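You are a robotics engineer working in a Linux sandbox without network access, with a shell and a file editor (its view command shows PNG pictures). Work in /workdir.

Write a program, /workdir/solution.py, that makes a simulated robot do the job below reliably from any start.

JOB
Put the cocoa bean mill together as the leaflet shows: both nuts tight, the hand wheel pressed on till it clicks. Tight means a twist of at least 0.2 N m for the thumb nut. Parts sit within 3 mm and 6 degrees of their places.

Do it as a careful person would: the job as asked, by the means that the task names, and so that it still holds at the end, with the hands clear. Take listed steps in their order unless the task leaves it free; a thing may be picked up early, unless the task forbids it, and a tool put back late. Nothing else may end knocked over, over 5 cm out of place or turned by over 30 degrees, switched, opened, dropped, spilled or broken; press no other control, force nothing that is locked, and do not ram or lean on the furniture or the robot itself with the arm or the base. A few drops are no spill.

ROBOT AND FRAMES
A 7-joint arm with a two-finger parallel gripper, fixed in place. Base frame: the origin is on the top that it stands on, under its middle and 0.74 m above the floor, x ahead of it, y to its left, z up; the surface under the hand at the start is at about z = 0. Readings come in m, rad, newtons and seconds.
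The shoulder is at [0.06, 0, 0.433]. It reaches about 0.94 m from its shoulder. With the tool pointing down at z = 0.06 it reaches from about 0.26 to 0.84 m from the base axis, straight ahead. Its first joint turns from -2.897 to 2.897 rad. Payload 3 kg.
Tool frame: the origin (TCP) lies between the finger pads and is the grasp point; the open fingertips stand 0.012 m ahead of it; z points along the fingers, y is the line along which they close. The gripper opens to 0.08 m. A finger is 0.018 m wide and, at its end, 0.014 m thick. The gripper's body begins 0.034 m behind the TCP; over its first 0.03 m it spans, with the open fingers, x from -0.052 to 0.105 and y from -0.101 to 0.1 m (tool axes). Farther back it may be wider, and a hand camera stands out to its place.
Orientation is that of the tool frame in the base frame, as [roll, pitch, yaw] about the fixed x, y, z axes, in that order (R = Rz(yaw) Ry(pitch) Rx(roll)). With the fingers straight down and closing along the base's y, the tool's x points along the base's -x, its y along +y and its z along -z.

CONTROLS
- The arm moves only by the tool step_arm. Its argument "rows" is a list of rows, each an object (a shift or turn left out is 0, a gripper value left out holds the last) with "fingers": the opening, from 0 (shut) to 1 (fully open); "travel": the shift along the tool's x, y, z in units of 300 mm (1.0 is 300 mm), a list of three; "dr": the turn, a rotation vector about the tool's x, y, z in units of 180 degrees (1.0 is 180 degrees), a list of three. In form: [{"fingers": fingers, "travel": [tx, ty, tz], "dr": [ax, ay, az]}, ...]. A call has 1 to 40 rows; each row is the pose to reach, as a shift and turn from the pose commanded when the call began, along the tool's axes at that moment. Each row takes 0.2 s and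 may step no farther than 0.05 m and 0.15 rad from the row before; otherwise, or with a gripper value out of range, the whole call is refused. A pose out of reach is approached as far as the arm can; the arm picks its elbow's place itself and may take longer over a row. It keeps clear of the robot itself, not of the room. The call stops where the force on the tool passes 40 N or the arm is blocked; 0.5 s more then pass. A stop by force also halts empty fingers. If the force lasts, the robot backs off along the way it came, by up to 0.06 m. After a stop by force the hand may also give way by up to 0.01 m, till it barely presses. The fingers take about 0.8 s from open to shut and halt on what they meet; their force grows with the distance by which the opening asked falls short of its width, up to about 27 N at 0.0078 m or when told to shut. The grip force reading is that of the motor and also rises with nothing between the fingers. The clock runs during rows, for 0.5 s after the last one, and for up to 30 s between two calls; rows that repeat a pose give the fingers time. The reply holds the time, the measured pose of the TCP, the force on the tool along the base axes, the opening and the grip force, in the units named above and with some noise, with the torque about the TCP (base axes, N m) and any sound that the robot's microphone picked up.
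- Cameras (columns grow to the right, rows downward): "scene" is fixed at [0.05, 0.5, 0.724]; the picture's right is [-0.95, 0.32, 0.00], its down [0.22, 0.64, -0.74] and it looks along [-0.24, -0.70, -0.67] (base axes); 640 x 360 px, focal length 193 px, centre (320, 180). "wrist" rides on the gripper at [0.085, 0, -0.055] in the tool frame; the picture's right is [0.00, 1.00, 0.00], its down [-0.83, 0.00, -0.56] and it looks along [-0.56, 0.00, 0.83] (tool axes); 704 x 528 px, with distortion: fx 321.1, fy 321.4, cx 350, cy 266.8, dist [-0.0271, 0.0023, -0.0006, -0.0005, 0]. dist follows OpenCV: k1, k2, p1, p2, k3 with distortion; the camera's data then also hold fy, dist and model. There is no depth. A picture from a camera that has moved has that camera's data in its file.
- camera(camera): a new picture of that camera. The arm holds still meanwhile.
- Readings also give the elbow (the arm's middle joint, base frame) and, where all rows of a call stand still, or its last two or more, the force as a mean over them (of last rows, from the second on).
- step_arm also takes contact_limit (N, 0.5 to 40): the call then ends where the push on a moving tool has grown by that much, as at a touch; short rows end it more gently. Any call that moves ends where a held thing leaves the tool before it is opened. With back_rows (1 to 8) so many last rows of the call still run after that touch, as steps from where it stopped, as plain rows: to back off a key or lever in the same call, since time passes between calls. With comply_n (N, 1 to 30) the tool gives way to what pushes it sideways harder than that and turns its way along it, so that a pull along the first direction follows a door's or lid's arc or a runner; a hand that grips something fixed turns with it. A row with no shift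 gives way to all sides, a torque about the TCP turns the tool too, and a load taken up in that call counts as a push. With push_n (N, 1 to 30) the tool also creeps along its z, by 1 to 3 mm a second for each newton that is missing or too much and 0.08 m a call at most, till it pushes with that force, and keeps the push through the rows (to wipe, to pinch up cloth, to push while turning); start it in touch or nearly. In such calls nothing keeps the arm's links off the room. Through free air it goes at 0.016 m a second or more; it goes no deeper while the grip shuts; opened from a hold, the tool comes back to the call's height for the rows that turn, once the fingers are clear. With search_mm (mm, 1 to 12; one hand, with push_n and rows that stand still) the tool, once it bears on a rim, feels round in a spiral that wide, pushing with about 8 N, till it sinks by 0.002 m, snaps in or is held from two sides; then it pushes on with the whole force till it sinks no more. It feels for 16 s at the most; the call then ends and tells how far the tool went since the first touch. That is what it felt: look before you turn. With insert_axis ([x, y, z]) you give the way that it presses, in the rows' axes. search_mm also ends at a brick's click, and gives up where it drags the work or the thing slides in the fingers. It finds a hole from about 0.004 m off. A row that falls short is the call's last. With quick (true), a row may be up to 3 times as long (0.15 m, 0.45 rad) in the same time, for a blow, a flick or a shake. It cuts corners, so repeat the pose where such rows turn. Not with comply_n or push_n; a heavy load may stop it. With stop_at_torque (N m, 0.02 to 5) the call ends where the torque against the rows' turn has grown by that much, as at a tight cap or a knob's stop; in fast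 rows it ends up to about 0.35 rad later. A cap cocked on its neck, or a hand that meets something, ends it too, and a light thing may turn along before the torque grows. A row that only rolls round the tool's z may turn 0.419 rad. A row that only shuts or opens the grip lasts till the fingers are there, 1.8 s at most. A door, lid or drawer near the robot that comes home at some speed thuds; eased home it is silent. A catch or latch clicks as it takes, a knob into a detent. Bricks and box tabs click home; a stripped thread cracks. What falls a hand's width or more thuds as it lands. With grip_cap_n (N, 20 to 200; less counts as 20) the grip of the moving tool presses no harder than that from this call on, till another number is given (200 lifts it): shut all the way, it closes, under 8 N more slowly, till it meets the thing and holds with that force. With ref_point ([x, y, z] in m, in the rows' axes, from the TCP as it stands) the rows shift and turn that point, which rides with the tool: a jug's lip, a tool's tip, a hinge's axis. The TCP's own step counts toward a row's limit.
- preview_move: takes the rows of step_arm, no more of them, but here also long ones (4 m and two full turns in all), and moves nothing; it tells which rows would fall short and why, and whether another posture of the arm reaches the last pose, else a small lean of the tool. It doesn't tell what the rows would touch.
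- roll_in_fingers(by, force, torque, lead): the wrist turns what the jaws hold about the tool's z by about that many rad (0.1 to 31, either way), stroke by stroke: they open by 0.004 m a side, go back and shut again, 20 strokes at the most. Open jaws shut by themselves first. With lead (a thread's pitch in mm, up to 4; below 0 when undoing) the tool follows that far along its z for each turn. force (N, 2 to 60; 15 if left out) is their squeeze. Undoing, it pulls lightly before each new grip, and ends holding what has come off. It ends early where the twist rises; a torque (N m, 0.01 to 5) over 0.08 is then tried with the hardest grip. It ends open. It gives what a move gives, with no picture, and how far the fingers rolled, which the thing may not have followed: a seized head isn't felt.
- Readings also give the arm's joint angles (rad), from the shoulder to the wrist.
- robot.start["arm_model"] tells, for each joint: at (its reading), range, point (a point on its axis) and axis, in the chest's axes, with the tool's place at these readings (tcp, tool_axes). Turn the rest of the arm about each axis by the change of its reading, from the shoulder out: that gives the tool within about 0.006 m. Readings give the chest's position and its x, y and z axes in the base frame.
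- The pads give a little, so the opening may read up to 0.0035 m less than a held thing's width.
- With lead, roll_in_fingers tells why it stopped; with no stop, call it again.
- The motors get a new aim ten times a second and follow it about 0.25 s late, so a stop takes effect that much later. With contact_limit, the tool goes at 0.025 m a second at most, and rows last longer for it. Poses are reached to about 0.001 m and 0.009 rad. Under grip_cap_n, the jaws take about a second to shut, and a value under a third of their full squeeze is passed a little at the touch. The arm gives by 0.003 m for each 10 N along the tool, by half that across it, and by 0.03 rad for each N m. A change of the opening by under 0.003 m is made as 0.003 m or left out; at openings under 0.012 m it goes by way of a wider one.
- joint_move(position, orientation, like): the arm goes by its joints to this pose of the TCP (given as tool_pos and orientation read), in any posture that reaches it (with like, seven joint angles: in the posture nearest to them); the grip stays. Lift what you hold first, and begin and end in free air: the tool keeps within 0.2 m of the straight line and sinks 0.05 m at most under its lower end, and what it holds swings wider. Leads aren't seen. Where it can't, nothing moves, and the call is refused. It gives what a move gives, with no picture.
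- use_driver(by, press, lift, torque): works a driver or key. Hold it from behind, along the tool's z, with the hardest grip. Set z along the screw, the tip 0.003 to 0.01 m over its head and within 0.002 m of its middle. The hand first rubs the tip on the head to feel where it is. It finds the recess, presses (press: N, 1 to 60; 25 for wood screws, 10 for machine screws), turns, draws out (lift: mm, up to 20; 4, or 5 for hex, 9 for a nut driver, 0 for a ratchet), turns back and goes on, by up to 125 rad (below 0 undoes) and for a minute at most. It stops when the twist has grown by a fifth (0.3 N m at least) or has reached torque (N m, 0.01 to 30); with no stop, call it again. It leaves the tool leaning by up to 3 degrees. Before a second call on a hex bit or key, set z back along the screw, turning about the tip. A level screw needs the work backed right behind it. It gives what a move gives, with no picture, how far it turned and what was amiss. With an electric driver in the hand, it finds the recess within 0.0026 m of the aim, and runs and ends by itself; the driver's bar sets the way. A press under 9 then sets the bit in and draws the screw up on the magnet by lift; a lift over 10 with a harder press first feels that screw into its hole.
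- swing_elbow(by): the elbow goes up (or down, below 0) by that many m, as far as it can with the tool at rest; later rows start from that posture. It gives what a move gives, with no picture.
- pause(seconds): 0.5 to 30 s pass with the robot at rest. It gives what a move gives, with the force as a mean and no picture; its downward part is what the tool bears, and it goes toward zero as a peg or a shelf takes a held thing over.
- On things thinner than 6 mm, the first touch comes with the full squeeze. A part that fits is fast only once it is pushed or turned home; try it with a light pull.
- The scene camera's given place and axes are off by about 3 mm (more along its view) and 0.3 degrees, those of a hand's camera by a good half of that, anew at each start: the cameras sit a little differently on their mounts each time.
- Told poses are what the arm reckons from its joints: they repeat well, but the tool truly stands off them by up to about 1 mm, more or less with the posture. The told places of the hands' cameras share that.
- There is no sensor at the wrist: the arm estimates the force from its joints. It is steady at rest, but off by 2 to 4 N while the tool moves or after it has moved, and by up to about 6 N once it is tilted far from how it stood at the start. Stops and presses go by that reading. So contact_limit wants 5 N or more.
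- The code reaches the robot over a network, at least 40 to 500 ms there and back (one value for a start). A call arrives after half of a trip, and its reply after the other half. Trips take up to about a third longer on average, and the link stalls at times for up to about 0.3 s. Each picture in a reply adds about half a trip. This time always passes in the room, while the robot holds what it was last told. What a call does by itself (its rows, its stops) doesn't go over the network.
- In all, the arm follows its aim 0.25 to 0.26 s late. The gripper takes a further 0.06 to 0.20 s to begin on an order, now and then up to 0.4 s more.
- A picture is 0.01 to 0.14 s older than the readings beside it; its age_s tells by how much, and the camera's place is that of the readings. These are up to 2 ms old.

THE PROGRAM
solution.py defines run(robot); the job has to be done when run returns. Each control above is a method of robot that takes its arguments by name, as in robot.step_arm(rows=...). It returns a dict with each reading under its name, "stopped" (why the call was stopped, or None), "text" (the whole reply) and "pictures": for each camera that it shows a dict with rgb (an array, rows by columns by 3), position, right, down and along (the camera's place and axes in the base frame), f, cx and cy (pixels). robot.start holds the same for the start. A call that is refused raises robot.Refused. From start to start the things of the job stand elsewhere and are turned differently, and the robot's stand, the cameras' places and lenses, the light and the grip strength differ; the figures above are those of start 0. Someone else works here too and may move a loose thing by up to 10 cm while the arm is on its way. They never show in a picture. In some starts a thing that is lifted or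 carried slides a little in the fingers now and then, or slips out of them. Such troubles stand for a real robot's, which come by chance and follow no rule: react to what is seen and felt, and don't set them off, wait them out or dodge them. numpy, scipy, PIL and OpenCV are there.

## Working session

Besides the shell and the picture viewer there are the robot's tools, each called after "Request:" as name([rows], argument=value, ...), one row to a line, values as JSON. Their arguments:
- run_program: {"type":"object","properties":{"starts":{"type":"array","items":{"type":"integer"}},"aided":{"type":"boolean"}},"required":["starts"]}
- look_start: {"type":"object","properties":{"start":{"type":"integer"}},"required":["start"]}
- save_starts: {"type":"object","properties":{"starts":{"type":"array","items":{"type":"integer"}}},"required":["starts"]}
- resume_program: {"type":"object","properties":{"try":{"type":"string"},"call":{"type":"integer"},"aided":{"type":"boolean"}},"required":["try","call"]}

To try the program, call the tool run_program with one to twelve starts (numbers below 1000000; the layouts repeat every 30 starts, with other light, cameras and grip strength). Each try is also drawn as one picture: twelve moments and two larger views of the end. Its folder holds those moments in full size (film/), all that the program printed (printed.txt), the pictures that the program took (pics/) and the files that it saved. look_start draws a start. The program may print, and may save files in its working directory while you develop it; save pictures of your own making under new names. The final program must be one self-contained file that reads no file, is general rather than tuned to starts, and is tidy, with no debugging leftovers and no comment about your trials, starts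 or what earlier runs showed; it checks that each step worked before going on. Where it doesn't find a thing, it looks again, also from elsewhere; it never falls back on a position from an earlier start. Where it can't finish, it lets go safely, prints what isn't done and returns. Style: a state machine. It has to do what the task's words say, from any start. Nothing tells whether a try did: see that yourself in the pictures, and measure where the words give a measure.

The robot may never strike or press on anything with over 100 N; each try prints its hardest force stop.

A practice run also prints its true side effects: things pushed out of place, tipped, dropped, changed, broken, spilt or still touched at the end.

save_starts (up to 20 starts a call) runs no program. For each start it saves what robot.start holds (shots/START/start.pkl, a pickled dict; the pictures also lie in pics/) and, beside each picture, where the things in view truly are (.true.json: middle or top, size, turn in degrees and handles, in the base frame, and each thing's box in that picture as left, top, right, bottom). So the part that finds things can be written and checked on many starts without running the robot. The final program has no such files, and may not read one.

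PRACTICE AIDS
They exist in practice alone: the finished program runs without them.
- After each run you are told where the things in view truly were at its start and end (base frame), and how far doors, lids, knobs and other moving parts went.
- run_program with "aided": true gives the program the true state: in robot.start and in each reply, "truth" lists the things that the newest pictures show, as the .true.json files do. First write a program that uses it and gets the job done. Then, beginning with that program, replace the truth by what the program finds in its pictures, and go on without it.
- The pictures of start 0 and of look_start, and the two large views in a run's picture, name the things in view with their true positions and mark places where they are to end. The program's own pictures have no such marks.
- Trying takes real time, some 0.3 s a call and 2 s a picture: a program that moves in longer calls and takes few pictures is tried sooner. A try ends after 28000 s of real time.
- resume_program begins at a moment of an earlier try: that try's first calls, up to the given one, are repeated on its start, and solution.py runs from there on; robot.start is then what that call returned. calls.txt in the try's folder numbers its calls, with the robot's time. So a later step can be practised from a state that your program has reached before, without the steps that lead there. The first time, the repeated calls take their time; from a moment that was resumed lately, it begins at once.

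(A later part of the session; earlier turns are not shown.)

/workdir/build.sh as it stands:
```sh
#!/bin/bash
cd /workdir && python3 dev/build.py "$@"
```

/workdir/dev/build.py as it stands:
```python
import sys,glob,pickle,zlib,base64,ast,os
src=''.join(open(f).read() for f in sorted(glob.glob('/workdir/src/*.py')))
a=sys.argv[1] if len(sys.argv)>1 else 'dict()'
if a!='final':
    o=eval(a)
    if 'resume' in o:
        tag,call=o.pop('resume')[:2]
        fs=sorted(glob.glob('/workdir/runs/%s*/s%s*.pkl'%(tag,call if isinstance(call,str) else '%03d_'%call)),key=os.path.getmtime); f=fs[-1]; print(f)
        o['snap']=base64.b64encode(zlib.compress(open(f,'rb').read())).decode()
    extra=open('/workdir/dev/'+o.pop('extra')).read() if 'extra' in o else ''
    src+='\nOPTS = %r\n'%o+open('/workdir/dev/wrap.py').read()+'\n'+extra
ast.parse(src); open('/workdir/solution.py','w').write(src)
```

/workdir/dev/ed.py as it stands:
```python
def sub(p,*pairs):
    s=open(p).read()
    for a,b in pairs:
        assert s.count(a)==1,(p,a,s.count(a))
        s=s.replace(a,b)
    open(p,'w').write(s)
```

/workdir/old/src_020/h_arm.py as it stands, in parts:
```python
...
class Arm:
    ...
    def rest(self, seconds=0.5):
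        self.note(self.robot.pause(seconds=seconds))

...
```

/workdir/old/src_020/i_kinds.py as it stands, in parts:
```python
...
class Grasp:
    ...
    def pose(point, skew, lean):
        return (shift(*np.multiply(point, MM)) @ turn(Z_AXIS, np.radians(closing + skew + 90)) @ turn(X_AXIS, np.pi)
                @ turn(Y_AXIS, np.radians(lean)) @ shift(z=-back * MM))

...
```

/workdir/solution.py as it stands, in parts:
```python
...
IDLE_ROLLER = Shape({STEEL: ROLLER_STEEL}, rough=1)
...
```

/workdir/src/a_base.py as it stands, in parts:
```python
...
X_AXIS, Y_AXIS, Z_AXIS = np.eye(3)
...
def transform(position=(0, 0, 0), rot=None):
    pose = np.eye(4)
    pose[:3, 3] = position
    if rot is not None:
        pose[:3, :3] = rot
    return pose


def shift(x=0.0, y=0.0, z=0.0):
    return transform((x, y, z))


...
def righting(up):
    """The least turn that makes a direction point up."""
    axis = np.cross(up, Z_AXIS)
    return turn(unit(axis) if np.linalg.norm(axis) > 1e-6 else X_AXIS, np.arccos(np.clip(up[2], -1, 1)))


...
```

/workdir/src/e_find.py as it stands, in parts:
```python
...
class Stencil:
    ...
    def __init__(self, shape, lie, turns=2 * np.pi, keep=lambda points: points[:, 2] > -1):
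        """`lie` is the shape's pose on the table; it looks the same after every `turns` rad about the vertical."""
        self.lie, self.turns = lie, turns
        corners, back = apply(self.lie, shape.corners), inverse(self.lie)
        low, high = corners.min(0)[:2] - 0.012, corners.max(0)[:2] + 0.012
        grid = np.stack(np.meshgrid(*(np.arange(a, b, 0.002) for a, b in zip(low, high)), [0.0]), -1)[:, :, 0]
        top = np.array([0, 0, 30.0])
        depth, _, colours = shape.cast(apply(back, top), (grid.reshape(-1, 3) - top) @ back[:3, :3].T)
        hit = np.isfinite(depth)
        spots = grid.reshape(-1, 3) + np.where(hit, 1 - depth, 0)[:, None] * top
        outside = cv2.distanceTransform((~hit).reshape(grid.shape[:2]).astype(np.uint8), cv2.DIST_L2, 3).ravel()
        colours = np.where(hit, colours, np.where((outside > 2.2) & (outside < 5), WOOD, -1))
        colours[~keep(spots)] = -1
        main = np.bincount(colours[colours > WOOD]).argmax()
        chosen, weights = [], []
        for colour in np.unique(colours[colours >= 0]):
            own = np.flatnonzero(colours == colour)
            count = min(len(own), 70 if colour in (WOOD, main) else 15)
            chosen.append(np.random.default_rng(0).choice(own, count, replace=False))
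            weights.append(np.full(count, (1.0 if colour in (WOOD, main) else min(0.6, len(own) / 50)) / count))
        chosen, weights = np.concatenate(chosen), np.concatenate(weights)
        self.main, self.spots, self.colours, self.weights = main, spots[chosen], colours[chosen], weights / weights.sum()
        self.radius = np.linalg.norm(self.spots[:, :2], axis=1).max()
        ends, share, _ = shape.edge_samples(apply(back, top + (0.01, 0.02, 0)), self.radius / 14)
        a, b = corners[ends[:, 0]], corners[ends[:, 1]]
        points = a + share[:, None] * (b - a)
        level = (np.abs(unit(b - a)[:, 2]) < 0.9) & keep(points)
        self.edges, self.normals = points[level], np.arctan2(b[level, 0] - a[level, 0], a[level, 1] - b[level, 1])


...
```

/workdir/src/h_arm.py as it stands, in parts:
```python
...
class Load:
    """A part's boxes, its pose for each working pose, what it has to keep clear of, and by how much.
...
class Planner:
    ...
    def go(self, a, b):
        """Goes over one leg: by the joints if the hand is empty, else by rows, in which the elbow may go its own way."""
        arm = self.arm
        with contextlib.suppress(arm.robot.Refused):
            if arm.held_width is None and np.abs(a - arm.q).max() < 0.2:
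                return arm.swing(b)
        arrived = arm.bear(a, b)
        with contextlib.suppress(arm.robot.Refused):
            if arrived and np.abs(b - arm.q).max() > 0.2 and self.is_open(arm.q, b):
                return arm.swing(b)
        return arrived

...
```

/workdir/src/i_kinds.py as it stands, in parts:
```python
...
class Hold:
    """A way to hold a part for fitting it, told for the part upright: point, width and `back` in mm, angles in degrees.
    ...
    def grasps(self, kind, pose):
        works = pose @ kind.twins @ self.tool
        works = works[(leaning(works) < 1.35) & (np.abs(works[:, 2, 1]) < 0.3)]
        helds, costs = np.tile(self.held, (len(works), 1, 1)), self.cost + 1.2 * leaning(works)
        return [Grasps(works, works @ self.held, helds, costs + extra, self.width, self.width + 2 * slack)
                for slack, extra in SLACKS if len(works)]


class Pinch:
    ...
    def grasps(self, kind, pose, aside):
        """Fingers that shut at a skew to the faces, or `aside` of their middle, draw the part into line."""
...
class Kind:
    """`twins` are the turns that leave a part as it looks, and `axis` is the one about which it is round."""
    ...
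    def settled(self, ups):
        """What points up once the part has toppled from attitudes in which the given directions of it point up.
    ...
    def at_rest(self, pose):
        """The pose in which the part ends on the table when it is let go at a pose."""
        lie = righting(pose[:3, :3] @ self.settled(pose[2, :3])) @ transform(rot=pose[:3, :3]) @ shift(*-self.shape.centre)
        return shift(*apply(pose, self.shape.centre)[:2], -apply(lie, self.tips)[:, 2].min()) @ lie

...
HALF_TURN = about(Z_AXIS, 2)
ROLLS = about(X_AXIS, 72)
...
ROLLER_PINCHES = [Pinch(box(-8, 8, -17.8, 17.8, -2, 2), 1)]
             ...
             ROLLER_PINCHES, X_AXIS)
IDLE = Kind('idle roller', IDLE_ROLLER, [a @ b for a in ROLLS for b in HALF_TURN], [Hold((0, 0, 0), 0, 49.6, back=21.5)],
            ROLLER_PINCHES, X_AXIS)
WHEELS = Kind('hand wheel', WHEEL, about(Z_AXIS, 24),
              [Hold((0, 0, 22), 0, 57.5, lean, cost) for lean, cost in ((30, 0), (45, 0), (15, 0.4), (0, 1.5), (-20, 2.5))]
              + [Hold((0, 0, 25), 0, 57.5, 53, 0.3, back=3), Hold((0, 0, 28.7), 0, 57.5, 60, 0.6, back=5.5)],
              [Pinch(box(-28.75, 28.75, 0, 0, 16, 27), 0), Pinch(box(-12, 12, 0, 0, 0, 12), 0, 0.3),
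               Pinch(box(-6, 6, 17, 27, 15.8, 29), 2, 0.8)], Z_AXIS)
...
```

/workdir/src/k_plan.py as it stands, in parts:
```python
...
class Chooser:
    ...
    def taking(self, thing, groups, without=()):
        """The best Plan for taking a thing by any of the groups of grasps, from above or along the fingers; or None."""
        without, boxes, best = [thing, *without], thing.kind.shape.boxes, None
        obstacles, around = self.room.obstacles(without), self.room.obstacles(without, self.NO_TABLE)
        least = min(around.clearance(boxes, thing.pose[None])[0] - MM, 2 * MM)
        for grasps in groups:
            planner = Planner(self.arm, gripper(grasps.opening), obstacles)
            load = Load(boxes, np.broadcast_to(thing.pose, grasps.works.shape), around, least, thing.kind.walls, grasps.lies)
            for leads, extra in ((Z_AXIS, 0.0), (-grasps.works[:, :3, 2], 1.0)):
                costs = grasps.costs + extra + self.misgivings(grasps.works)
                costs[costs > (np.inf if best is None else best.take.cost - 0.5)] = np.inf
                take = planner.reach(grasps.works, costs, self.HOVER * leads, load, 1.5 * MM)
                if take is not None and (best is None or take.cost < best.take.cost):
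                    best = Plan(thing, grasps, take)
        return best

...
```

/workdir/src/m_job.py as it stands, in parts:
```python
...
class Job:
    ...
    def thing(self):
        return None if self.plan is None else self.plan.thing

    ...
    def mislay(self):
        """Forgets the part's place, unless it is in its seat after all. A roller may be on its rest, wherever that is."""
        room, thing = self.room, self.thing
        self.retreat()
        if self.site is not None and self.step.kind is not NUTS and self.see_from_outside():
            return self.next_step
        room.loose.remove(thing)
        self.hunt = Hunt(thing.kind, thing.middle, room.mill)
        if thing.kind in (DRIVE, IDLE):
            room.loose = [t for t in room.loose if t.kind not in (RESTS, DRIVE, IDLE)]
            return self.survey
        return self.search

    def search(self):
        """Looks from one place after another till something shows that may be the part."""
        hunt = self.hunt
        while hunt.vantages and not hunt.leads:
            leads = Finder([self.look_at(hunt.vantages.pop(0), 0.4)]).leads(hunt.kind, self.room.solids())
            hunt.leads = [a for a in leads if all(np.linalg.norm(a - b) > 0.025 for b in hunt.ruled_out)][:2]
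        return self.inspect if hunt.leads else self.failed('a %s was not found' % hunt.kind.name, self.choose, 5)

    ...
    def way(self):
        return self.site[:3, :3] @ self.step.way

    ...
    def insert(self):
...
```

```bash
cd /workdir && python3 - <<'E'
import sys
sys.path.insert(0,'/workdir/dev')
print(open('/workdir/dev/ed.py').read())
E
sed -i "s/'a %s was not found' % hunt.kind.name/'no %s was found' % hunt.kind.name/" src/m_job.py
awk 'length>120{print FILENAME": "FNR": "length}' src/*.py; cat src/b_shape.py src/d_parts.py src/g_body.py
```

```text
def sub(p,*pairs):
    s=open(p).read()
    for a,b in pairs:
        assert s.count(a)==1,(p,a,s.count(a))
        s=s.replace(a,b)
    open(p,'w').write(s)

src/e_find.py: 65: 121
src/h_arm.py: 230: 121
src/i_kinds.py: 134: 123
src/i_kinds.py: 191: 121
src/i_kinds.py: 194: 123
src/k_plan.py: 58: 125
src/m_job.py: 240: 122
# --------------------------------------------------------------------------
# Shapes: unions of convex solids, with lines drawn on them
# --------------------------------------------------------------------------

WOOD, STEEL, BLACK, BRASS, RED, GREEN = range(6)


def box(x0, x1, y0, y1, z0, z1):
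    return np.array(list(itertools.product((x0, x1), (y0, y1), (z0, z1))), float)


def ring(radius, z, x=0.0, y=0.0, sides=32):
    a = np.arange(sides) * 2 * np.pi / sides
    return np.c_[x + radius * np.cos(a), y + radius * np.sin(a), np.full(sides, z)]


def rod(radius, z0, z1, x=0.0, y=0.0, sides=32):
    return np.vstack([ring(radius, z0, x, y, sides), ring(radius, z1, x, y, sides)])


def oblong(half_x, half_y, z):
    return np.array([[-half_x, -half_y, z], [half_x, -half_y, z], [half_x, half_y, z], [-half_x, half_y, z]], float)


def mirrored(solids, axis):
    flip = np.ones(3)
    flip[axis] = -1
    return solids + [s * flip for s in solids]


class Boxes:
    """Boxes in any attitude, for telling how near things come to each other."""

    FAR = 0.04

    def __init__(self, poses, halves):
        self.poses, self.halves = poses, halves

    @staticmethod
    def around(solids):
        low, high = (np.array([end(s, axis=0) for s in solids]) * MM for end in (np.min, np.max))
        return Boxes(np.array([shift(*middle) for middle in (low + high) / 2]), (high - low) / 2)

    @staticmethod
    def joined(many):
        return Boxes(np.concatenate([b.poses for b in many]), np.concatenate([b.halves for b in many]))

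    def moved(self, pose):
        return Boxes(pose @ self.poses, self.halves)

    def lowest(self, poses):
        """The height of the lowest corner at each of the poses."""
        placed = np.asarray(poses)[:, None] @ self.poses
        return np.min(placed[..., 2, 3] - np.sum(np.abs(placed[..., 2, :3]) * self.halves, 2), 1)

    def distances(self, points):
        """From each point to each box: (points, boxes)."""
        rot = self.poses[:, :3, :3]
        local = np.tensordot(points, rot, (1, 1)) - np.einsum('ba,bak->bk', self.poses[:, :3, 3], rot)
        return np.linalg.norm(np.maximum(np.abs(local) - self.halves, 0), axis=2)

    def clearance(self, body, poses):
        """The least gap to these boxes of a body of boxes, at each of its poses; FAR at the most."""
        if len(poses) > 500:
            return np.concatenate([self.clearance(body, half) for half in np.array_split(poses, 2)])
        placed = (np.asarray(poses)[:, None] @ body.poses).reshape(-1, 4, 4)
        halves = np.tile(body.halves, (len(poses), 1))
        i, j = np.nonzero(self.distances(placed[:, :3, 3]) < np.linalg.norm(halves, axis=1)[:, None] + self.FAR)
        ours, theirs = self.poses[j, :3, :3].transpose(0, 2, 1), placed[i, :3, :3].transpose(0, 2, 1)
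        crossed = np.cross(ours[:, :, None], theirs[:, None] + 1e-6 * np.array([1, 2, 3])).reshape(-1, 9, 3)
        axes = unit(np.concatenate([ours, theirs, crossed], 1))
        apart = np.abs(axes @ (placed[i, :3, 3] - self.poses[j, :3, 3])[..., None])
        apart -= np.abs(axes @ ours.transpose(0, 2, 1)) @ self.halves[j, :, None]
        apart -= np.abs(axes @ theirs.transpose(0, 2, 1)) @ halves[i, :, None]
        least = np.full(len(poses), self.FAR)
        np.minimum.at(least, i // len(body.halves), apart.max(1)[:, 0])
        return least


class Shape:
    """Convex solids by their colour, and closed lines on their faces, all given by corner points in mm.

    The first `rough` solids stand for the thing only roughly, and their edges count for little.
    """

    def __init__(self, coloured, lines=(), rough=0):
        solids = [solid for group in coloured.values() for solid in group]
        self.colours = np.array([colour for colour, group in coloured.items() for _ in group])
        self.pieces = [solid * MM for solid in solids]
        self.corners = np.vstack(list(solids) + list(lines)) * MM
        self.trust = np.where(np.arange(len(self.corners)) < sum(map(len, solids[:rough])), 0.1, 1.0)
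        planes, self.first_plane, edges, volumes, base = [], [], [], [], 0
        for solid in solids:
            self.first_plane.append(len(planes))
            hull = ConvexHull(solid * MM)
            volumes.append(hull.volume)
            keys = [tuple(np.round(e, 5) + 0.0) for e in hull.equations]
            planes += [hull.equations[keys.index(k)] for k in dict.fromkeys(keys)]
            for i, neighbours in enumerate(hull.neighbors):
                for j in neighbours:
                    if i < j and hull.equations[i, :3] @ hull.equations[j, :3] < 0.9999:
                        a, b = set(hull.simplices[i]) & set(hull.simplices[j])
                        edges.append((base + a, base + b, *hull.equations[i, :3], *hull.equations[j, :3], 0))
            base += len(solid)
        for line in lines:
            edges += [(base + i, base + (i + 1) % len(line), 0, 0, 1, 0, 0, 1, 1) for i in range(len(line))]
            base += len(line)
        edges = np.array(edges, float)
        self.planes = np.array(planes)
        self.ends = edges[:, :2].astype(int)
        self.faces = edges[:, 2:8].reshape(-1, 2, 3)
        self.drawn = edges[:, 8] > 0
        self.sharp = np.sum(self.faces[:, 0] * self.faces[:, 1], 1) < 0.92
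        self.low, self.high = self.corners.min(0), self.corners.max(0)
        self.centre = np.average([piece.mean(0) for piece in self.pieces], axis=0, weights=volumes)
        self.radius = np.linalg.norm(self.corners - self.centre, axis=1).max()
        self.boxes = Boxes.around(solids)

    def cast(self, eye, rays):
        """How many ray lengths from the eye each ray first meets the shape, with the normal and colour there."""
        slope = rays @ self.planes[:, :3].T
        slope[np.abs(slope) < 1e-12] = 1e-12
        t = -(self.planes[:, :3] @ eye + self.planes[:, 3]) / slope
        entering = np.where(slope < 0, t, -np.inf)
        enter = np.maximum.reduceat(entering, self.first_plane, axis=1)
        leave = np.minimum.reduceat(np.where(slope > 0, t, np.inf), self.first_plane, axis=1)
        depth = np.where((enter < leave) & (enter > 0), enter, np.inf).min(1)
        face = np.argmax(entering == depth[:, None], axis=1)
        solid = np.searchsorted(self.first_plane, face, side='right') - 1
        return depth, self.planes[face, :3] * np.isfinite(depth)[:, None], self.colours[solid]

    def edge_samples(self, eye, spacing):
        """Samples (corner, corner, share between) of the edges that can be seen from the eye."""
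        a, b = self.corners[self.ends[:, 0]], self.corners[self.ends[:, 1]]
        facing = np.einsum('efk,ek->ef', self.faces, eye - a) > 0
        shown = self.drawn | (facing[:, 0] != facing[:, 1]) | (self.sharp & facing[:, 0])
        ends = self.ends[shown]
        counts = np.maximum(1, np.round(np.linalg.norm(b - a, axis=1)[shown] / spacing)).astype(int)
        edge = np.repeat(np.arange(len(ends)), counts)
        share = (np.arange(len(edge)) - np.repeat(np.cumsum(counts) - counts, counts) + 0.5) / counts[edge]
        a, b = self.corners[ends[edge, 0]], self.corners[ends[edge, 1]]
        rays = a + share[:, None] * (b - a) - eye
        aside = unit(np.cross(rays, b - a)) * 0.15 * MM
        near, near_face, _ = self.cast(eye, rays + aside)
        far, far_face, _ = self.cast(eye, rays - aside)
        slack = 1.5 * MM / np.linalg.norm(rays, axis=1)
        near, far = np.minimum(near, 9.0), np.minimum(far, 9.0)
        crease = (np.sum(near_face * far_face, 1) < 0.92) | (np.abs(near - far) > 2 * slack)
        keep = (np.maximum(near, far) > 1 - slack) & (crease | self.drawn[shown][edge])
        outline = np.maximum(near, far) == 9.0
        return ends[edge[keep]], share[keep], outline[keep]


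# --------------------------------------------------------------------------
# The mill, in mm. Its own axes: x toward the hand wheel, y to the back, z up
# --------------------------------------------------------------------------

STUD_X, STUD_TOP = 51.0, 110.0
WALL_TOP = 61.8
ROLLER_Y, ROLLER_Z = 18.3, 74.6
THREAD_PITCH, NUT_TORQUE = 1.25 * MM, 0.35


def lying(points):
    """Lays a solid that was built along z along x."""
    return points[:, [2, 0, 1]]


def rounded(half_x, half_y, radius, z):
    a = np.radians([0, 30, 60, 90])
    arc = np.c_[half_x - radius + radius * np.cos(a), half_y - radius + radius * np.sin(a), np.full(4, z)]
    return np.vstack([arc, (arc * (-1, 1, 1))[::-1], arc * (-1, -1, 1), (arc * (1, -1, 1))[::-1]])


FRAME = Shape({
    GREEN: [box(-81.8, 81.8, -56, 56, 0, 5.6), box(-43.2, 43.2, 49.8, 52, 5.6, 40)]
    + mirrored([box(43.2, 58.8, -51.7, 51.7, 5.6, WALL_TOP)]
               + mirrored([box(43.2, 58.8, 33.8, 41, WALL_TOP, 85.8)], 1), 0)
    + mirrored([box(-43.2, 43.2, 36.1, 40.4, 40, 50), box(-43.2, 43.2, 46.9, 52, 40, 50),
                box(-43.2, 43.2, 36.1, 52, 40, 44)], 1),
    STEEL: mirrored([np.vstack([rod(3.9, WALL_TOP, STUD_TOP - 1.5, STUD_X, 0, 16), ring(3, STUD_TOP, STUD_X, 0, 16)])]
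                    + mirrored([rod(5.8, 5.6, 10.8, 71.2, 44.1, 12)], 1), 0)})
BLOCK = Shape({
    BRASS: [box(-8, 8, -33, 33, 0, 7.8), box(-8, 8, -12, 12, 7.8, 18)]
    + mirrored([np.vstack([box(-8, 8, 24.4, 33, 7.8, 15), box(-8, 8, 26.1, 33, 15, 18)[1::2]])], 1)},
    [oblong(4.4, 4.4, 18), oblong(4.4, 4.4, 0)])
BAR = Shape({STEEL: [box(-8, 8, -33, 33, 0, 12)]}, [ring(4.75, 12, sides=20), ring(4.75, 0, sides=20)])
NUT = Shape({BLACK: [rod(13.3, 4, 15), rod(7, 0, 4, sides=20)]}, [ring(4.1, 15, sides=20), ring(4.1, 0, sides=20)])
ROLLER_STEEL = [lying(solid) for solid in [rod(17.8, -24.8, 24.8), rod(5, -60, 60, sides=20)]
                + mirrored([rod(8, 39.5, 41, sides=20)], 2)]
IDLE_ROLLER = Shape({STEEL: ROLLER_STEEL}, rough=1)
DRIVE_ROLLER = Shape({STEEL: ROLLER_STEEL,
                      BRASS: [lying(np.vstack([rod(4, 60, 76.6, sides=20), ring(2.8, 78, sides=20)]))]}, rough=1)
WHEEL = Shape({RED: [np.vstack([rod(28.75, 15.8, 27, sides=48), ring(26.8, 29, sides=48)]), rod(12, 0, 15.8)]},
              [ring(4.1, 0, sides=20)])
HOPPER = Shape({
    STEEL: mirrored([box(-41.7, 41.7, 42.3, 45, 0, 55.3)], 1)
    + [box(-33.8, 33.8, -45, 45, 52, 55.3), np.vstack([oblong(25, 12.3, 55.3), oblong(34, 51.3, 100.5)])],
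    BLACK: [box(-32.4, 32.4, -5.8, 5.8, 99, 107.2)]},
    [oblong(31, 48, 100.5), oblong(21.7, 9.7, 52)])
PAN = Shape({STEEL: [np.vstack([rounded(41.2, 47.8, 3.7, 0), rounded(41.2, 47.8, 3.7, 29.8)])],
             BLACK: [box(-8.6, 8.6, -69.5, -47, 8, 26.3)]}, [rounded(38.8, 45.4, 2.7, 29.8)])
# The hopper and the pan as the hollow things that they are.
HOPPER_WALLS = Boxes.around(
    mirrored([box(-41.7, 41.7, 42.3, 45, 0, 55.3), box(-34, 34, 44, 51.3, 92, 100.5), box(-33, 33, 34, 44, 80, 94)], 1)
    + mirrored([box(30.5, 33.5, -45, 45, 80, 100.5)], 0)
    + [box(-34, 34, -45, 45, 52, 55.3), box(-30, 30, -34, 34, 55.3, 80), box(-32.4, 32.4, -5.8, 5.8, 99, 107.2)])
PAN_WALLS = Boxes.around(
    mirrored([box(38.8, 41.2, -47.8, 47.8, 0, 29.8)], 0) + mirrored([box(-41.2, 41.2, 45.4, 47.8, 0, 29.8)], 1)
    + [box(-41.2, 41.2, -47.8, 47.8, 0, 2.4), box(-8.6, 8.6, -69.5, -47, 8, 26.3)])
REST = Shape({
    STEEL: [box(-61.8, 61.8, -50, 50, 0, 6)]
    + mirrored([box(46, 58, -27, 27, 6, 30), box(46, 58, -50, 50, 6, 22)]
               + mirrored([box(46, 58, 39, 50, 6, 30)], 1), 0)})
LEAFLET = Shape({STEEL: [np.vstack([oblong(210, 96.5, 0), box(-210, 210, 37, 39, 264, 265)])]})


# --------------------------------------------------------------------------
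# The robot's own body, in mm
# --------------------------------------------------------------------------

WIDEST = 0.08
RELEASE_SLACK = 0.0025

# The gripper without its fingers, in the tool's axes, with 3 mm to spare.
HAND = Boxes.around([box(-24, 24, -105, 105, -55, -31.5), box(-34, 34, -106, 106, -108, -55),
                     box(-56, -29, -20, 20, -80, -38), box(63, 110, -19, 19, -83, -42),
                     box(25, 75, -11, 11, -99, -59), box(-25, 25, -97, 103, -159, -105)])

# Balls round the arm's links at the zero posture: link, x, y, z, radius.
ARM_BALLS = np.array([
    (2, 60, 0, 620, 70), (2, 70, 0, 700, 75), (3, 142, 45, 749, 75), (3, 142, -45, 749, 75), (3, 70, 0, 830, 75),
    (4, 60, 0, 900, 65), (4, 60, 45, 975, 55), (4, 60, 75, 1055, 50), (4, 60, 72, 1133, 68),
    (5, 60, 0, 1133, 62), (5, 16, 0, 1128, 62), (5, -28, 0, 1115, 60), (5, -28, 0, 1165, 54),
    (6, -28, 0, 1205, 54)], float)

# The stand's plate, foot and pole, and the arm's column, in the base frame.
STAND = Shape({BLACK: [box(-202, 148, -131, 216, 67, 101.5), box(-115, 115, -80, 80, 0, 66),
                       box(-80, 80, -115, 115, 0, 66), box(-205, -135, 135, 205, 100, 1400),
                       box(-95, 135, -95, 95, 100, 330)]})


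def fingers(opening):
    inner = opening / MM / 2
    return mirrored([box(-9, 9, inner, inner + 14.5, -7, 12), box(-10.5, 10.5, inner + 3, inner + 26.5, -34, -7)], 1)


def gripper(opening, load=None):
    """The boxes of the hand, its fingers and what they hold."""
    return Boxes.joined([HAND, Boxes.around(fingers(opening))] + ([] if load is None else [load]))


def finger_outlines(opening):
    """The convex pieces of both fingers as they look in a picture."""
    def level(z, inner, outer, half):
        return box(-half, half, opening / MM / 2 + inner, opening / MM / 2 + outer, z, z)
    pieces = [np.vstack([level(12.5, -0.3, 12.5, 9.3), level(-6.5, -0.3, 15, 9.3)]),
              np.vstack([level(-5, 4, 15.5, 9.5), level(-24, 10, 27, 11), level(-36, 10, 27, 11)]),
              np.vstack([level(-24, 8, 27, 11), level(-45, -2, 27, 11)])]
    return [piece * MM for piece in mirrored(pieces, 1)]
```

```bash
cd /workdir && cat src/c_view.py src/f_kin.py; cat dev/wrap.py
```

```text
# --------------------------------------------------------------------------
# Pictures, and fitting shapes to their edges
# --------------------------------------------------------------------------

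class View:
    """A picture with its camera's data. `mount` corrects the camera's told place."""

    def __init__(self, picture, mount=None):
        self.rgb = np.ascontiguousarray(picture['rgb'])
        self.height, self.width = self.rgb.shape[:2]
        u, _, vt = np.linalg.svd(np.c_[picture['right'], picture['down'], picture['along']])
        self.told = transform(picture['position'], u @ vt)
        self.focal = np.array([picture['f'], picture.get('fy', picture['f'])])
        self.centre = np.array([picture['cx'], picture['cy']]) - 0.5
        self.dist = np.array(picture.get('dist', np.zeros(5)), float)
        self.tone = cv2.GaussianBlur(self.rgb.astype(np.float32), (0, 0), 0.6)
        self.tone *= 128 / np.percentile(self.tone.max(2), 60)
        self.free = np.ones((self.height, self.width), bool)
        self.remount(np.zeros(6) if mount is None else mount)

    def remount(self, mount):
        self.pose = self.told @ twist(mount)
        self.eye = self.pose[:3, 3]

    def hide(self, pieces):
        """Masks out convex pieces, each given by its corners."""
        mask = self.free.astype(np.uint8)
        for piece in pieces:
            cv2.fillConvexPoly(mask, cv2.convexHull(np.round(self.project(piece)).astype(np.int32)), 0)
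        self.free = cv2.erode(mask, np.ones((5, 5))) > 0

    def project_local(self, points):
        x, y = (points[..., i] / np.maximum(points[..., 2], 1e-3) for i in (0, 1))
        k1, k2, p1, p2, k3 = self.dist
        r = np.minimum(x * x + y * y, 4.0)
        gain = 1 + r * (k1 + r * (k2 + r * k3))
        x, y = x * gain + 2 * p1 * x * y + p2 * (r + 2 * x * x), y * gain + 2 * p2 * x * y + p1 * (r + 2 * y * y)
        return np.stack([x, y], -1) * self.focal + self.centre

    def project(self, points):
        return self.project_local(apply(inverse(self.pose), points))

    def rays(self, pixels):
        matrix = np.array([[self.focal[0], 0, self.centre[0]], [0, self.focal[1], self.centre[1]], [0, 0, 1]])
        flat = cv2.undistortPoints(np.asarray(pixels, float).reshape(-1, 1, 2), matrix, self.dist)[:, 0]
        return np.c_[flat, np.ones(len(flat))] @ self.pose[:3, :3].T

    def on_level(self, pixels, z):
        rays = self.rays(pixels)
        return self.eye + rays * ((z - self.eye[2]) / np.minimum(rays[:, 2], -1e-3))[:, None]

    def shows(self, pixels, margin=3):
        u, v = pixels[..., 0], pixels[..., 1]
        inside = (u > margin) & (u < self.width - 1 - margin) & (v > margin) & (v < self.height - 1 - margin)
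        return inside & self.free[np.clip(v, 0, self.height - 1).astype(int), np.clip(u, 0, self.width - 1).astype(int)]

    def sample(self, pixels, image=None):
        image = self.tone if image is None else image
        grid = pixels.reshape(len(pixels), -1, 2).astype(np.float32)
        values = cv2.remap(image, grid[..., 0], grid[..., 1], cv2.INTER_LINEAR, borderMode=cv2.BORDER_REPLICATE)
        return values.reshape(pixels.shape[:-1] + image.shape[2:])


class Edges:
    """The edges that a shape at a pose should show in a view, less those hidden by other things."""

    def __init__(self, shape, pose, view, others=(), step=3.0):
        self.view = view
        eye = apply(inverse(pose), view.eye)
        spacing = step * np.linalg.norm(eye - (shape.low + shape.high) / 2) / view.focal[0]
        ends, share, outline = shape.edge_samples(eye, spacing)
        a, b = shape.corners[ends[:, 0]], shape.corners[ends[:, 1]]
        points = a + share[:, None] * (b - a)
        placed = apply(pose, points)
        keep = view.shows(view.project(placed)) & ((placed - view.eye) @ view.pose[:3, 2] > 0.02)
        for other, other_pose in others:
            if keep.any():
                back = inverse(other_pose)
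                other_eye = apply(back, view.eye)
                rays = apply(back, placed[keep]) - other_eye
                keep[keep] = other.cast(other_eye, rays)[0] > 1 - MM / np.linalg.norm(rays, axis=1)
        self.ends, self.share, self.outline = ends[keep], share[keep], outline[keep]
        self.points, self.tangents, self.trust = points[keep], unit(b - a)[keep], shape.trust[ends[keep, 0]]

    def place(self, pose):
        placed = apply(pose, self.points)
        self.pixels = self.view.project(placed)
        self.along = unit(self.view.project(placed + self.tangents @ pose[:3, :3].T * 1e-4) - self.pixels)
        self.across = self.along[:, ::-1] * (1, -1)

    def measure(self, pose, reach):
        """Finds the picture's edge within `reach` pixels across each sample; gives its offset and strength."""
        self.place(pose)
        offsets = np.arange(-reach - 1.0, reach + 1.01, 0.5)
        grid = (self.pixels[:, None, None] + offsets[None, :, None, None] * self.across[:, None, None]
                + np.array([-1.0, 0.0, 1.0])[None, None, :, None] * self.along[:, None, None])
        profile = self.view.sample(grid).mean(2)
        slope = np.linalg.norm(profile[:, 2:] - profile[:, :-2], axis=2)
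        left, mid, right = slope[:, :-2], slope[:, 1:-1], slope[:, 2:]
        offsets = offsets[2:-2]
        worth = np.sqrt(mid) * ((mid >= left) & (mid > right)) * np.exp(-0.5 * (offsets / (0.7 * reach)) ** 2)
        at = np.arange(len(mid)), worth.argmax(1)
        fine = 0.25 * (left[at] - right[at]) / np.minimum(left[at] - 2 * mid[at] + right[at], -1e-6)
        self.offset = offsets[at[1]] + np.clip(fine, -0.25, 0.25)
        self.strength = np.where(worth[at] > 0, np.clip((mid[at] - 2.0) / 10.0, 0, 1), 0)
        self.found = self.pixels + self.offset[:, None] * self.across

    def contrast(self, poses):
        """How much the picture changes across the samples, from 0 to 1, at each of many poses."""
        placed = self.points @ poses[:, :3, :3].transpose(0, 2, 1) + poses[:, None, :3, 3]
        pixels = self.view.project(placed)
        change = self.view.sample(pixels + 1.5 * self.across) - self.view.sample(pixels - 1.5 * self.across)
        return np.minimum(np.linalg.norm(change, axis=2) / 25, 1) @ self.trust / self.trust.sum()

    def misses(self, camera_from_shape):
        pixels = self.view.project_local(apply(camera_from_shape, self.points))
        return np.sum((pixels - self.found) * self.across, 1)


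class Fit:
    """A shape's pose as fitted to pictures, and the share of its edge samples that the pictures bear out."""

    def __init__(self, pose, score, samples, mount=None):
        self.pose, self.score, self.samples, self.mount = pose, score, samples, mount

    def evidence(self):
        """How many more samples the pictures bear out than they would by chance."""
        return self.samples * (self.score - 0.35)


FLAT = (0.02, 0.02, 0, 0, 0, 0.3)
MOUNT_SPREAD = np.array([1.5 * MM] * 3 + [0.003] * 3)


def fit_shape(shape, pose, views, spread=FLAT, reaches=(5, 3, 2, 1.5), others=(), axes=None, mount=None):
    """Moves a shape onto its edges in the views.

    `spread` tells how far the pose may be off along and about the `axes` (0 holds that axis); these are the
    base's at the shape's origin unless given. Given a `mount`, the camera's place on the hand is fitted as well.
    """
    axes = shift(*pose[:3, 3]) if axes is None else axes
    local = inverse(axes) @ pose
    spread = np.r_[spread, np.zeros(6) if mount is None else MOUNT_SPREAD]
    free = np.flatnonzero(spread)
    state = np.r_[np.zeros(6), np.zeros(6) if mount is None else mount]

    def misses(x):
        cameras = [e.view.pose if mount is None else e.view.told @ twist(x[6:]) for e in edges]
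        return np.concatenate([e.misses(inverse(c) @ axes @ twist(x) @ local) for e, c in zip(edges, cameras)])

    for reach in reaches:
        edges = [e for e in (Edges(shape, pose, view, others) for view in views) if len(e.points) > 5]
        if not edges:
            return Fit(pose, 0.0, 0, mount)
        for e in edges:
            e.measure(pose, reach)
        strength = np.concatenate([e.strength * np.where(e.outline | (reach < 5), 1.0, 0.15) for e in edges])
        trust = np.concatenate([e.trust for e in edges])
        miss = misses(state)
        jac = np.stack([(misses(state + 1e-5 * np.eye(12)[i]) - miss) / 1e-5 for i in free], 1)
        step, prior = np.zeros(len(free)), 2.0 / spread[free] ** 2
        for scale in (1.0, 0.6, 0.4, 0.3, 0.3, 0.3):
            weight = trust * strength / (1 + ((miss + jac @ step) / (scale * reach + 0.15)) ** 2) ** 2
            step = -np.linalg.solve(jac.T @ (jac * weight[:, None]) + np.diag(prior),
                                    jac.T @ (weight * miss) + prior * state[free])
        state[free] += step
        pose = axes @ twist(state) @ local
        if mount is not None:
            for view in views:
                view.remount(state[6:])
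    score = np.average(strength * (np.abs(miss + jac @ step) < 0.5 * reaches[-1]), weights=trust)
    return Fit(pose, score, len(miss), None if mount is None else state[6:])


def search_shape(shape, pose, view, ranges, spread, others=(), axes=None, favour=0.04):
    """Like fit_shape, but it also tries a grid of shifts and turns, given as six lists of values.

    One of those has to score better than the given pose by `favour`.
    """
    axes = shift(*pose[:3, 3]) if axes is None else axes
    grid = np.array(list(itertools.product(*ranges)), float)
    moves = np.tile(np.eye(4), (len(grid), 1, 1))
    moves[:, :3, :3], moves[:, :3, 3] = Rotation.from_rotvec(grid[:, 3:]).as_matrix(), grid[:, :3]
    poses, seeds = axes @ moves @ inverse(axes) @ pose, [pose]
    edges = Edges(shape, pose, view, others, step=6.0)
    if len(edges.points) > 5:
        edges.place(pose)
        contrast = np.concatenate([edges.contrast(batch) for batch in np.array_split(poses, len(poses) // 3000 + 1)])
        pitch = np.array([np.ptp(values) / max(len(values) - 1, 1) + 1e-9 for values in ranges])
        for _ in range(5):
            seeds.append(poses[contrast.argmax()])
            contrast[np.all(np.abs(grid - grid[contrast.argmax()]) < 1.5 * pitch, axis=1)] = 0
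    fits = [fit_shape(shape, seed, [view], spread, (3, 2.5, 2, 1.5), others, axes) for seed in seeds]
    return max(fits, key=lambda fit: fit.score + favour * (fit is fits[0]))


def span(low, high, step):
    return np.arange(low, high + step / 2, step)


# --------------------------------------------------------------------------
# The arm's kinematics (all functions take many postures at once)
# --------------------------------------------------------------------------

class Kinematics:
    """The arm's chain, worked back to the posture in which all joints read zero."""

    JOINT_MARGIN = 0.05
    LEAST_ELBOW = 0.53
    MOST_ELBOW = 2.98
    HAND_LENGTH, WRIST_REACH = 0.207, 0.807

    def __init__(self, start):
        model = start['arm_model']
        points = np.array(model['point']) + start['chest position']
        axes = unit(model['axis'])
        tool = transform(np.add(model['tcp'], start['chest position']), np.array(model['tool_axes']).T)
        for i in reversed(range(7)):
            undo = shift(*points[i]) @ turn(axes[i], -model['at'][i]) @ shift(*-points[i])
            tool = undo @ tool
            points[i + 1:], axes[i + 1:] = apply(undo, points[i + 1:]), axes[i + 1:] @ undo[:3, :3].T
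        u, _, vt = np.linalg.svd(tool[:3, :3])
        self.tool = transform(tool[:3, 3], u @ vt)
        self.points, self.axes, self.shoulder = points, axes, points[0]
        self.skew = np.array([np.cross(np.eye(3), a) for a in axes])
        self.low, self.high = np.array(model['range']).T + np.array([[1], [-1]]) * self.JOINT_MARGIN
        self.low[3], self.high[3] = self.LEAST_ELBOW, self.MOST_ELBOW

    def links(self, q):
        """How each of the seven links has moved from the zero posture: (n, 7, 4, 4)."""
        q = np.atleast_2d(q)[:, :, None, None]
        rot = np.eye(3) + np.sin(q) * self.skew + (1 - np.cos(q)) * (self.skew @ self.skew)
        moves = np.zeros(rot.shape[:2] + (4, 4))
        moves[..., :3, :3], moves[..., 3, 3] = rot, 1
        moves[..., :3, 3] = self.points - np.einsum('njab,jb->nja', rot, self.points)
        for i in range(1, 7):
            moves[:, i] = moves[:, i - 1] @ moves[:, i]
        return moves

    def forward(self, q):
        return self.links(q)[:, 6] @ self.tool

    def awkwardness(self, q):
        """Least with the elbow up, the forearm unrolled and all joints far from their ends."""
        room = np.minimum(q - self.low, self.high - q)
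        return 0.6 * q[..., 2] ** 2 + 0.08 * q[..., 4] ** 2 + np.sum(np.maximum(0, 1 - room / 0.35) ** 2, -1)

    def solve(self, goals, seeds, rounds=40, relax=True):
        """Damped least squares from the seeds; gives the postures and which of them reach their goals."""
        q = np.array(seeds, float)
        for n in range(rounds + 1):
            links = self.links(q)
            tool = links[:, 6] @ self.tool
            off = Rotation.from_matrix(goals[:, :3, :3] @ tool[:, :3, :3].transpose(0, 2, 1)).as_rotvec()
            error = np.c_[goals[:, :3, 3] - tool[:, :3, 3], 0.25 * off]
            if n == rounds:
                return q, np.linalg.norm(error, axis=1) < 0.3 * MM
            axes = np.einsum('njab,jb->nja', links[..., :3, :3], self.axes)
            points = np.einsum('njab,jb->nja', links[..., :3, :3], self.points) + links[..., :3, 3]
            jac = np.concatenate([np.cross(axes, tool[:, None, :3, 3] - points), 0.25 * axes], 2)
            wish = np.zeros_like(q)
            if relax and n < rounds - 8:
                wish = np.maximum(0, 1 - (q - self.low) / 0.35) - np.maximum(0, 1 - (self.high - q) / 0.35)
                wish = 0.15 * wish - q * (0, 0, 0.15, 0, 0.02, 0, 0)
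            for _ in range(2):
                rest = error - np.einsum('njk,nj->nk', jac, wish)
                gram = jac.transpose(0, 2, 1) @ jac + np.eye(6) * (1e-5 + 0.02 * np.sum(error ** 2, 1))[:, None, None]
                step = wish + (jac @ np.linalg.solve(gram, rest[..., None]))[..., 0]
                pinned = ((q <= self.low) & (step < 0)) | ((q >= self.high) & (step > 0))
                if not pinned.any():
                    break
                jac, wish = jac * ~pinned[..., None], wish * ~pinned
            step /= np.maximum(1, np.abs(step).max(1, keepdims=True) / 0.4)
            q = np.clip(q + step, self.low, self.high)

    def wrists(self, goals):
        """From the shoulder to the wrist, for poses of the tool."""
        return goals[:, :3, 3] - self.HAND_LENGTH * goals[:, :3, 2] - self.shoulder

    def may_reach(self, goals):
        return np.linalg.norm(self.wrists(goals), axis=1) < self.WRIST_REACH

    def postures(self, goals):
        """Several postures for each goal: (n, k, 7), and which of them reach it."""
        goals = np.asarray(goals)
        wrist = self.wrists(goals)
        seeds = np.tile([0, 0.3, 0, 2.0, 0, 0.8, 0], (len(goals), 6, 1))
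        seeds[..., 0] = np.arctan2(wrist[:, 1], wrist[:, 0])[:, None]
        far = np.clip((np.linalg.norm(wrist, axis=1) - 0.55) / 0.2, 0, 1)[:, None]
        seeds[..., 1], seeds[..., 3] = 0.3 + 1.1 * far, 2.0 - 1.1 * far
        seeds[..., 4] = 0, 0, 1.3, 1.3, -1.3, -1.3
        seeds[..., 6] = -2.4, 0.8, -2.9, 0.0, -1.6, 1.3
        q, reached = self.solve(np.repeat(goals, 6, 0), seeds.reshape(-1, 7))
        reached &= np.abs(q[:, 2]) < 1.3
        return q.reshape(-1, 6, 7), reached.reshape(-1, 6)




# ======================= development wrapper =======================
import pickle, time, traceback, io, base64, zlib
np.set_printoptions(suppress=True, precision=1, linewidth=200)
DEV = dict(n=0, calls=0, job=None, pic=None, truth=None, clock=0, inner=0, t0=time.time())
OPTS = globals().get('OPTS', {})
ALL_KINDS = [v for v in list(globals().values()) if isinstance(v, Kind)]
def rel(T):
    job = DEV['job']; M = job.room.mill if job.room.mill is not None else np.eye(4)
    P = inverse(M) @ T
    return '%s' % (P[:3, 3] * 1000)
def plain(o, memo):
    """job state as plain data"""
    if isinstance(o, Kind): return ('K', o.name)
    if isinstance(o, (View, Spy)): return ('V', None)
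    if isinstance(o, np.ndarray): return ('A', o.tolist())
    if isinstance(o, np.generic): return ('V', o.item())
    if isinstance(o, (list, tuple)): return ('L', [plain(x, memo) for x in o])
    if isinstance(o, dict): return ('D', {k: plain(x, memo) for k, x in o.items()})
    if hasattr(o, '__dict__'):
        if id(o) in memo: return ('R', id(o))
        memo[id(o)] = 1
        return ('O', id(o), type(o).__name__, {k: plain(v, memo) for k, v in o.__dict__.items()})
    return ('V', o)
def unplain(d, memo):
    t = d[0]
    if t == 'K': return [k for k in ALL_KINDS if k.name == d[1]][0]
    if t == 'V': return d[1]
    if t == 'A': return np.array(d[1])
    if t == 'L': return [unplain(x, memo) for x in d[1]]
    if t == 'D': return {k: unplain(x, memo) for k, x in d[1].items()}
    if t == 'R': return memo[d[1]]
    o = memo[d[1]] = object.__new__(globals()[d[2]])
    for k, v in d[3].items(): o.__dict__[k] = unplain(v, memo)
    return o
class Spy:
    def __init__(s, robot): s.r = robot; s.Refused = robot.Refused; s.start = robot.start
    def __getattr__(s, k):
        f = getattr(s.r, k)
        def g(**kw):
            DEV['calls'] += 1
            if time.time() - DEV['t0'] > OPTS.get('limit', 1900) or DEV['calls'] > 1100: raise KeyboardInterrupt('dev limit')
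            try: r = f(**kw)
            except s.Refused as e:
                DEV['calls'] -= 1; print('   REFUSED', k, str(e)[:200]); raise
            if k == 'camera':
                DEV['n'] += 1; DEV['pic'] = dict(r['pictures']['wrist']); DEV['truth'] = r.get('truth')
                job = DEV['job']
                D = dict(DEV['pic']); D['jpg'] = cv2.imencode('.png', D.pop('rgb'))[1].tobytes()
                pickle.dump(dict(pic=D, truth=DEV['truth'], width=job.arm.width, mount=job.arm.mount, camera=job.arm.camera, mill=job.room.mill, held=job.held, q=job.arm.q, site=job.site,
                                 loose=[(t.kind.name, t.pose) for t in job.room.loose], fitted=[(t.kind.name, t.pose) for t in job.room.fitted], leaflet=job.room.leaflet,
                                 thing=None if job.thing is None else (job.thing.kind.name, job.thing.pose)), open('p%03d.pkl' % DEV['n'], 'wb'))
            elif 'tool_pos' in r:
                DEV['clock'] = r['clock']
                T = transform(r['tool_pos'])
                extra = {a: (np.round(b, 3).tolist()) for a, b in kw.items() if a not in ('rows', 'position', 'orientation', 'like', 'seconds')}
                txt = ' | '.join(l for l in r['text'].split('\n') if not l.startswith(('clock', 'tool_pos', 'orientation', 'wrist_force', 'moment', 'grip_', 'joint angles', 'elbow', 'chest', 'mean force', 'joints allow', 'stops so far')) and l.strip())
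                DEV['stops'] = ([l for l in r['text'].split('\n') if l.startswith('stops so far')] or [''])[0]; txt = txt.replace('the force on the tool changed by as much as was asked', 'TOUCH').split('; the commanded')[0] + (' ' + DEV['stops'] if 'passed its limit' in txt else '')
                if OPTS.get('verbose') or extra or txt:
                    print('   #%d %s %s -> %s F%s w%.1f %s' % (DEV['calls'], k, extra or '', rel(T), np.array(r['wrist_force']), r['grip_width'] * 1000, txt[:600]))
                if OPTS.get('keys') and k != 'step_arm' and k != 'joint_move' and k != 'pause': print({a: b for a, b in r.items() if a not in ('text', 'pictures', 'truth')})
            return r
        return g
def logged(f, seek):
    def g(shape, pose, *a, **kw):
        DEV['inner'] += 1
        try: fit = f(shape, pose, *a, **kw)
        finally: DEV['inner'] -= 1
        who = traceback.extract_stack(limit=2)[0].name
        if not DEV['inner'] and who not in ('upright', 'on_rest', 'identify', '<listcomp>') and DEV['job'] is not None:
            name = [k.name for k in ALL_KINDS if k.shape is shape][0]
            pickle.dump((DEV['n'], name, fit.pose, who), open('fits.pkl', 'ab'))
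            d = inverse(DEV['job'].arm.pose) if who == 'see_held' else inverse(DEV['job'].room.mill)
            a_, b_ = d @ pose, d @ fit.pose
            print('   p%03d %s %.2f n%d at %s moved %s rot %s' % (DEV['n'], who, fit.score, fit.samples, b_[:3, 3] * 1000, (b_[:3, 3] - a_[:3, 3]) * 1000, np.degrees(rotvec_of(b_ @ inverse(a_)))))
        return fit
    return g
fit_shape, search_shape = logged(fit_shape, 0), logged(search_shape, 1)
def run(robot):
    if OPTS.get('snap'):
        snap = pickle.loads(zlib.decompress(base64.b64decode(OPTS['snap'])))
        job = DEV['job'] = unplain(snap['job'], {}); job.arm.robot = Spy(robot); DEV['calls'] = snap['calls']; DEV['n'] = snap['n']
        fresh = leaflet_steps()
        for k, v in OPTS.get('defaults', {}).items(): job.__dict__.setdefault(k, v)
        job.steps[:] = [[f for f in fresh if f.name == s.name][0] for s in job.steps]
        state = getattr(job, OPTS.get('state') or snap['state'])
    else:
        job = DEV['job'] = Job(Spy(robot)); state = job.find_mill
    t0 = DEV['t0'] = time.time()
    import sys
    out, log = sys.stdout, open('log.txt', 'w')
    notes = []
    sys.stdout = log
    try:
        while state is not None:
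            line = '[%s] %s t=%.0f #%d real %.0f %s' % (state.__name__, job.steps[0].name if job.steps else '', DEV['clock'], DEV['calls'], time.time() - t0, job.trouble)
            print(line, flush=True)
            if job.trouble: notes.append(line)
            pickle.dump(dict(job=plain(job, {}), calls=DEV['calls'], n=DEV['n'], state=state.__name__), open('s%03d_%s.pkl' % (DEV['calls'], state.__name__), 'wb'))
            job.trouble = job.trouble if state.__name__ == 'give_up' else ''
            if time.time() - t0 > OPTS.get('limit', 1900): break
            if OPTS.get('until') and job.steps and OPTS['until'] in (job.steps[0].name, state.__name__): break
            was = state.__name__
            state = job.advance(state)
            if was in ('insert', 'press_on') and job.held is not None: print('   depth left %.1f' % (job.depth_left() / MM))
            if was == 'choose' and state is not None and state.__name__ == 'approach':
                p = job.plan; print('   plan %s at %s tilt %.0f w%.0f o%.0f lean %.0f cost %.1f -> %s %s lean %.0f cost %.1f' % (p.thing.kind.name, rel(p.thing.pose), np.degrees(p.thing.kind.tilt(p.thing.pose[2, :3])), p.width / MM, p.opening / MM, np.degrees(leaning(p.take.work)), p.take.cost, 'mill' if p.to_mill else 'PARK', rel(p.put.work), np.degrees(leaning(p.put.work)), p.put.cost))
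            if was == 'inspect' and state.__name__ == 'choose':
                t = job.room.loose[-1]; print('   found %s at %s up %s' % (t.kind.name, rel(transform(t.middle)), np.round(t.pose[2, :3], 2).tolist())); pickle.dump((DEV['n'], t.kind.name, t.pose, 'inspect'), open('fits.pkl', 'ab'))
            if was == 'search': print('   leads', [rel(transform(p)) for p in job.hunt.leads])
            if was == 'survey': print('   loose', [(t.kind.name, rel(t.pose)) for t in job.room.loose])
    except (Exception, KeyboardInterrupt):
        notes.append(traceback.format_exc()[-1200:]); print(traceback.format_exc())
    finally:
        sys.stdout = out; log.close()
    print('\n'.join(notes[-12:] + [line]))
```

```bash
cd /workdir && python3 - <<'E'
import sys
sys.path.insert(0,'/workdir/dev')
from ed import sub
sub('src/e_find.py',("""        self.main, self.spots, self.colours, self.weights = main, spots[chosen], colours[chosen], weights / weights.sum()
""","""        self.main, self.spots, self.colours = main, spots[chosen], colours[chosen]
        self.weights = weights / weights.sum()
"""))
sub('src/h_arm.py',('"""Goes over one leg: by the joints if the hand is empty, else by rows, in which the elbow may go its own way."""',
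 '"""Goes over one leg: by the joints if the hand is empty, else by rows, in which the elbow may stray."""'))
sub('src/i_kinds.py',("""        lie = righting(pose[:3, :3] @ self.settled(pose[2, :3])) @ transform(rot=pose[:3, :3]) @ shift(*-self.shape.centre)
""","""        rot = pose[:3, :3]
        lie = righting(rot @ self.settled(rot[2])) @ transform(rot=rot) @ shift(*-self.shape.centre)
"""),
("""IDLE = Kind('idle roller', IDLE_ROLLER, [a @ b for a in ROLLS for b in HALF_TURN], [Hold((0, 0, 0), 0, 49.6, back=21.5)],
            ROLLER_PINCHES, X_AXIS)""","""IDLE = Kind('idle roller', IDLE_ROLLER, [a @ b for a in ROLLS for b in HALF_TURN],
            [Hold((0, 0, 0), 0, 49.6, back=21.5)], ROLLER_PINCHES, X_AXIS)"""),
("""              [Hold((0, 0, 22), 0, 57.5, lean, cost) for lean, cost in ((30, 0), (45, 0), (15, 0.4), (0, 1.5), (-20, 2.5))]
""","""              [Hold((0, 0, 22), 0, 57.5, lean, cost)
               for lean, cost in ((30, 0), (45, 0), (15, 0.4), (0, 1.5), (-20, 2.5))]
"""))
sub('src/k_plan.py',("""            load = Load(boxes, np.broadcast_to(thing.pose, grasps.works.shape), around, least, thing.kind.walls, grasps.lies)
""","""            poses = np.broadcast_to(thing.pose, grasps.works.shape)
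            load = Load(boxes, poses, around, least, thing.kind.walls, grasps.lies)
"""))
sub('src/m_job.py',('''"""Forgets the part's place, unless it is in its seat after all. A roller may be on its rest, wherever that is."""''',
'''"""Forgets the part's place, unless it is in its seat after all. A roller may have gone with its rest."""'''))
s=open('src/a_base.py').read()
if not s.startswith('"""'):
    s='''"""Puts the cocoa bean mill together in the leaflet's order.

The hand's camera finds the frame, the leaflet and the loose parts by matching models of their shapes. For each step
the program picks a grasp that the arm can reach both on the table and at the mill, measures the part in the fingers
against the frame, feels it into its seat, and looks whether it sits there. A part that has moved or fallen is looked
for, set upright if need be, and taken again. The state machine is the class Job, at the end of the file.
"""

'''+s
    open('src/a_base.py','w').write(s)
E
./build.sh final; awk 'length>120{print FILENAME": "FNR": "length}' solution.py; python3 -m pyflakes solution.py 2>&1 | head; python3 -m pycodestyle --max-line-length=120 solution.py 2>&1 | head; python3 - <<'E'
import re
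s=open('/workdir/solution.py').read()
print(len(s.splitlines()))
print([ (s[:m.start()].count('\n'), len(m.group())) for m in re.finditer(r'\n{4,}',s)])
for m in re.finditer(r'(\n*)# -{70,}\n# (.*)\n# -',s): print(len(m.group(1)), m.group(2))
print(repr(s[-40:]))
print([l for l in s.splitlines() if 'open(' in l and 'is_open' not in l or 'print(' in l])
E
OMP_NUM_THREADS=1 python3 -c "import solution"
```

```text
python3.13: No module named pyflakes
python3.13: No module named pycodestyle
2244
[(1388, 5)]
3 Rigid transforms
3 Shapes: unions of convex solids, with lines drawn on them
3 Pictures, and fitting shapes to their edges
3 The mill, in mm. Its own axes: x toward the hand wheel, y to the back, z up
3 Finding things that stand on the table
3 The arm's kinematics (all functions take many postures at once)
3 The robot's own body, in mm
3 Driving the arm
3 Planning postures and ways that keep clear of things
3 The kinds of parts, how each is held, and the leaflet's steps
5 What is known of the table
3 Choosing how to take a part and where to bring it
3 The job, as a state machine: each state does its part and returns the next
'\n\n\ndef run(robot):\n    Job(robot).run()\n'
["        print('The mill is put together.')", "        print('Not done: %s (%s).' % (', '.join(step.name for step in self.steps), self.trouble))"]
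```

```bash
cd /workdir && python3 - <<'E'
s=open('src/i_kinds.py').read().rstrip('\n')+'\n'
open('src/i_kinds.py','w').write(s)
E
./build.sh final; python3 - <<'E'
import re,ast
s=open('/workdir/solution.py').read()
print([ (s[:m.start()].count('\n'), len(m.group())) for m in re.finditer(r'\n{4,}',s)])
t=ast.parse(s)
names=set()
for n in ast.walk(t):
    if isinstance(n,(ast.FunctionDef,ast.ClassDef)): names.add(n.name)
    if isinstance(n,ast.Name) and isinstance(n.ctx,ast.Store): names.add(n.id)
    if isinstance(n,ast.Attribute) and isinstance(n.ctx,ast.Store): names.add(n.attr)
    if isinstance(n,ast.arg): names.add(n.arg)
for k in sorted(names):
    if len(re.findall(r'\b%s\b'%re.escape(k),s))<2: print('unused',k)
E
```

```text
[]
unused on_level
unused wrap
```

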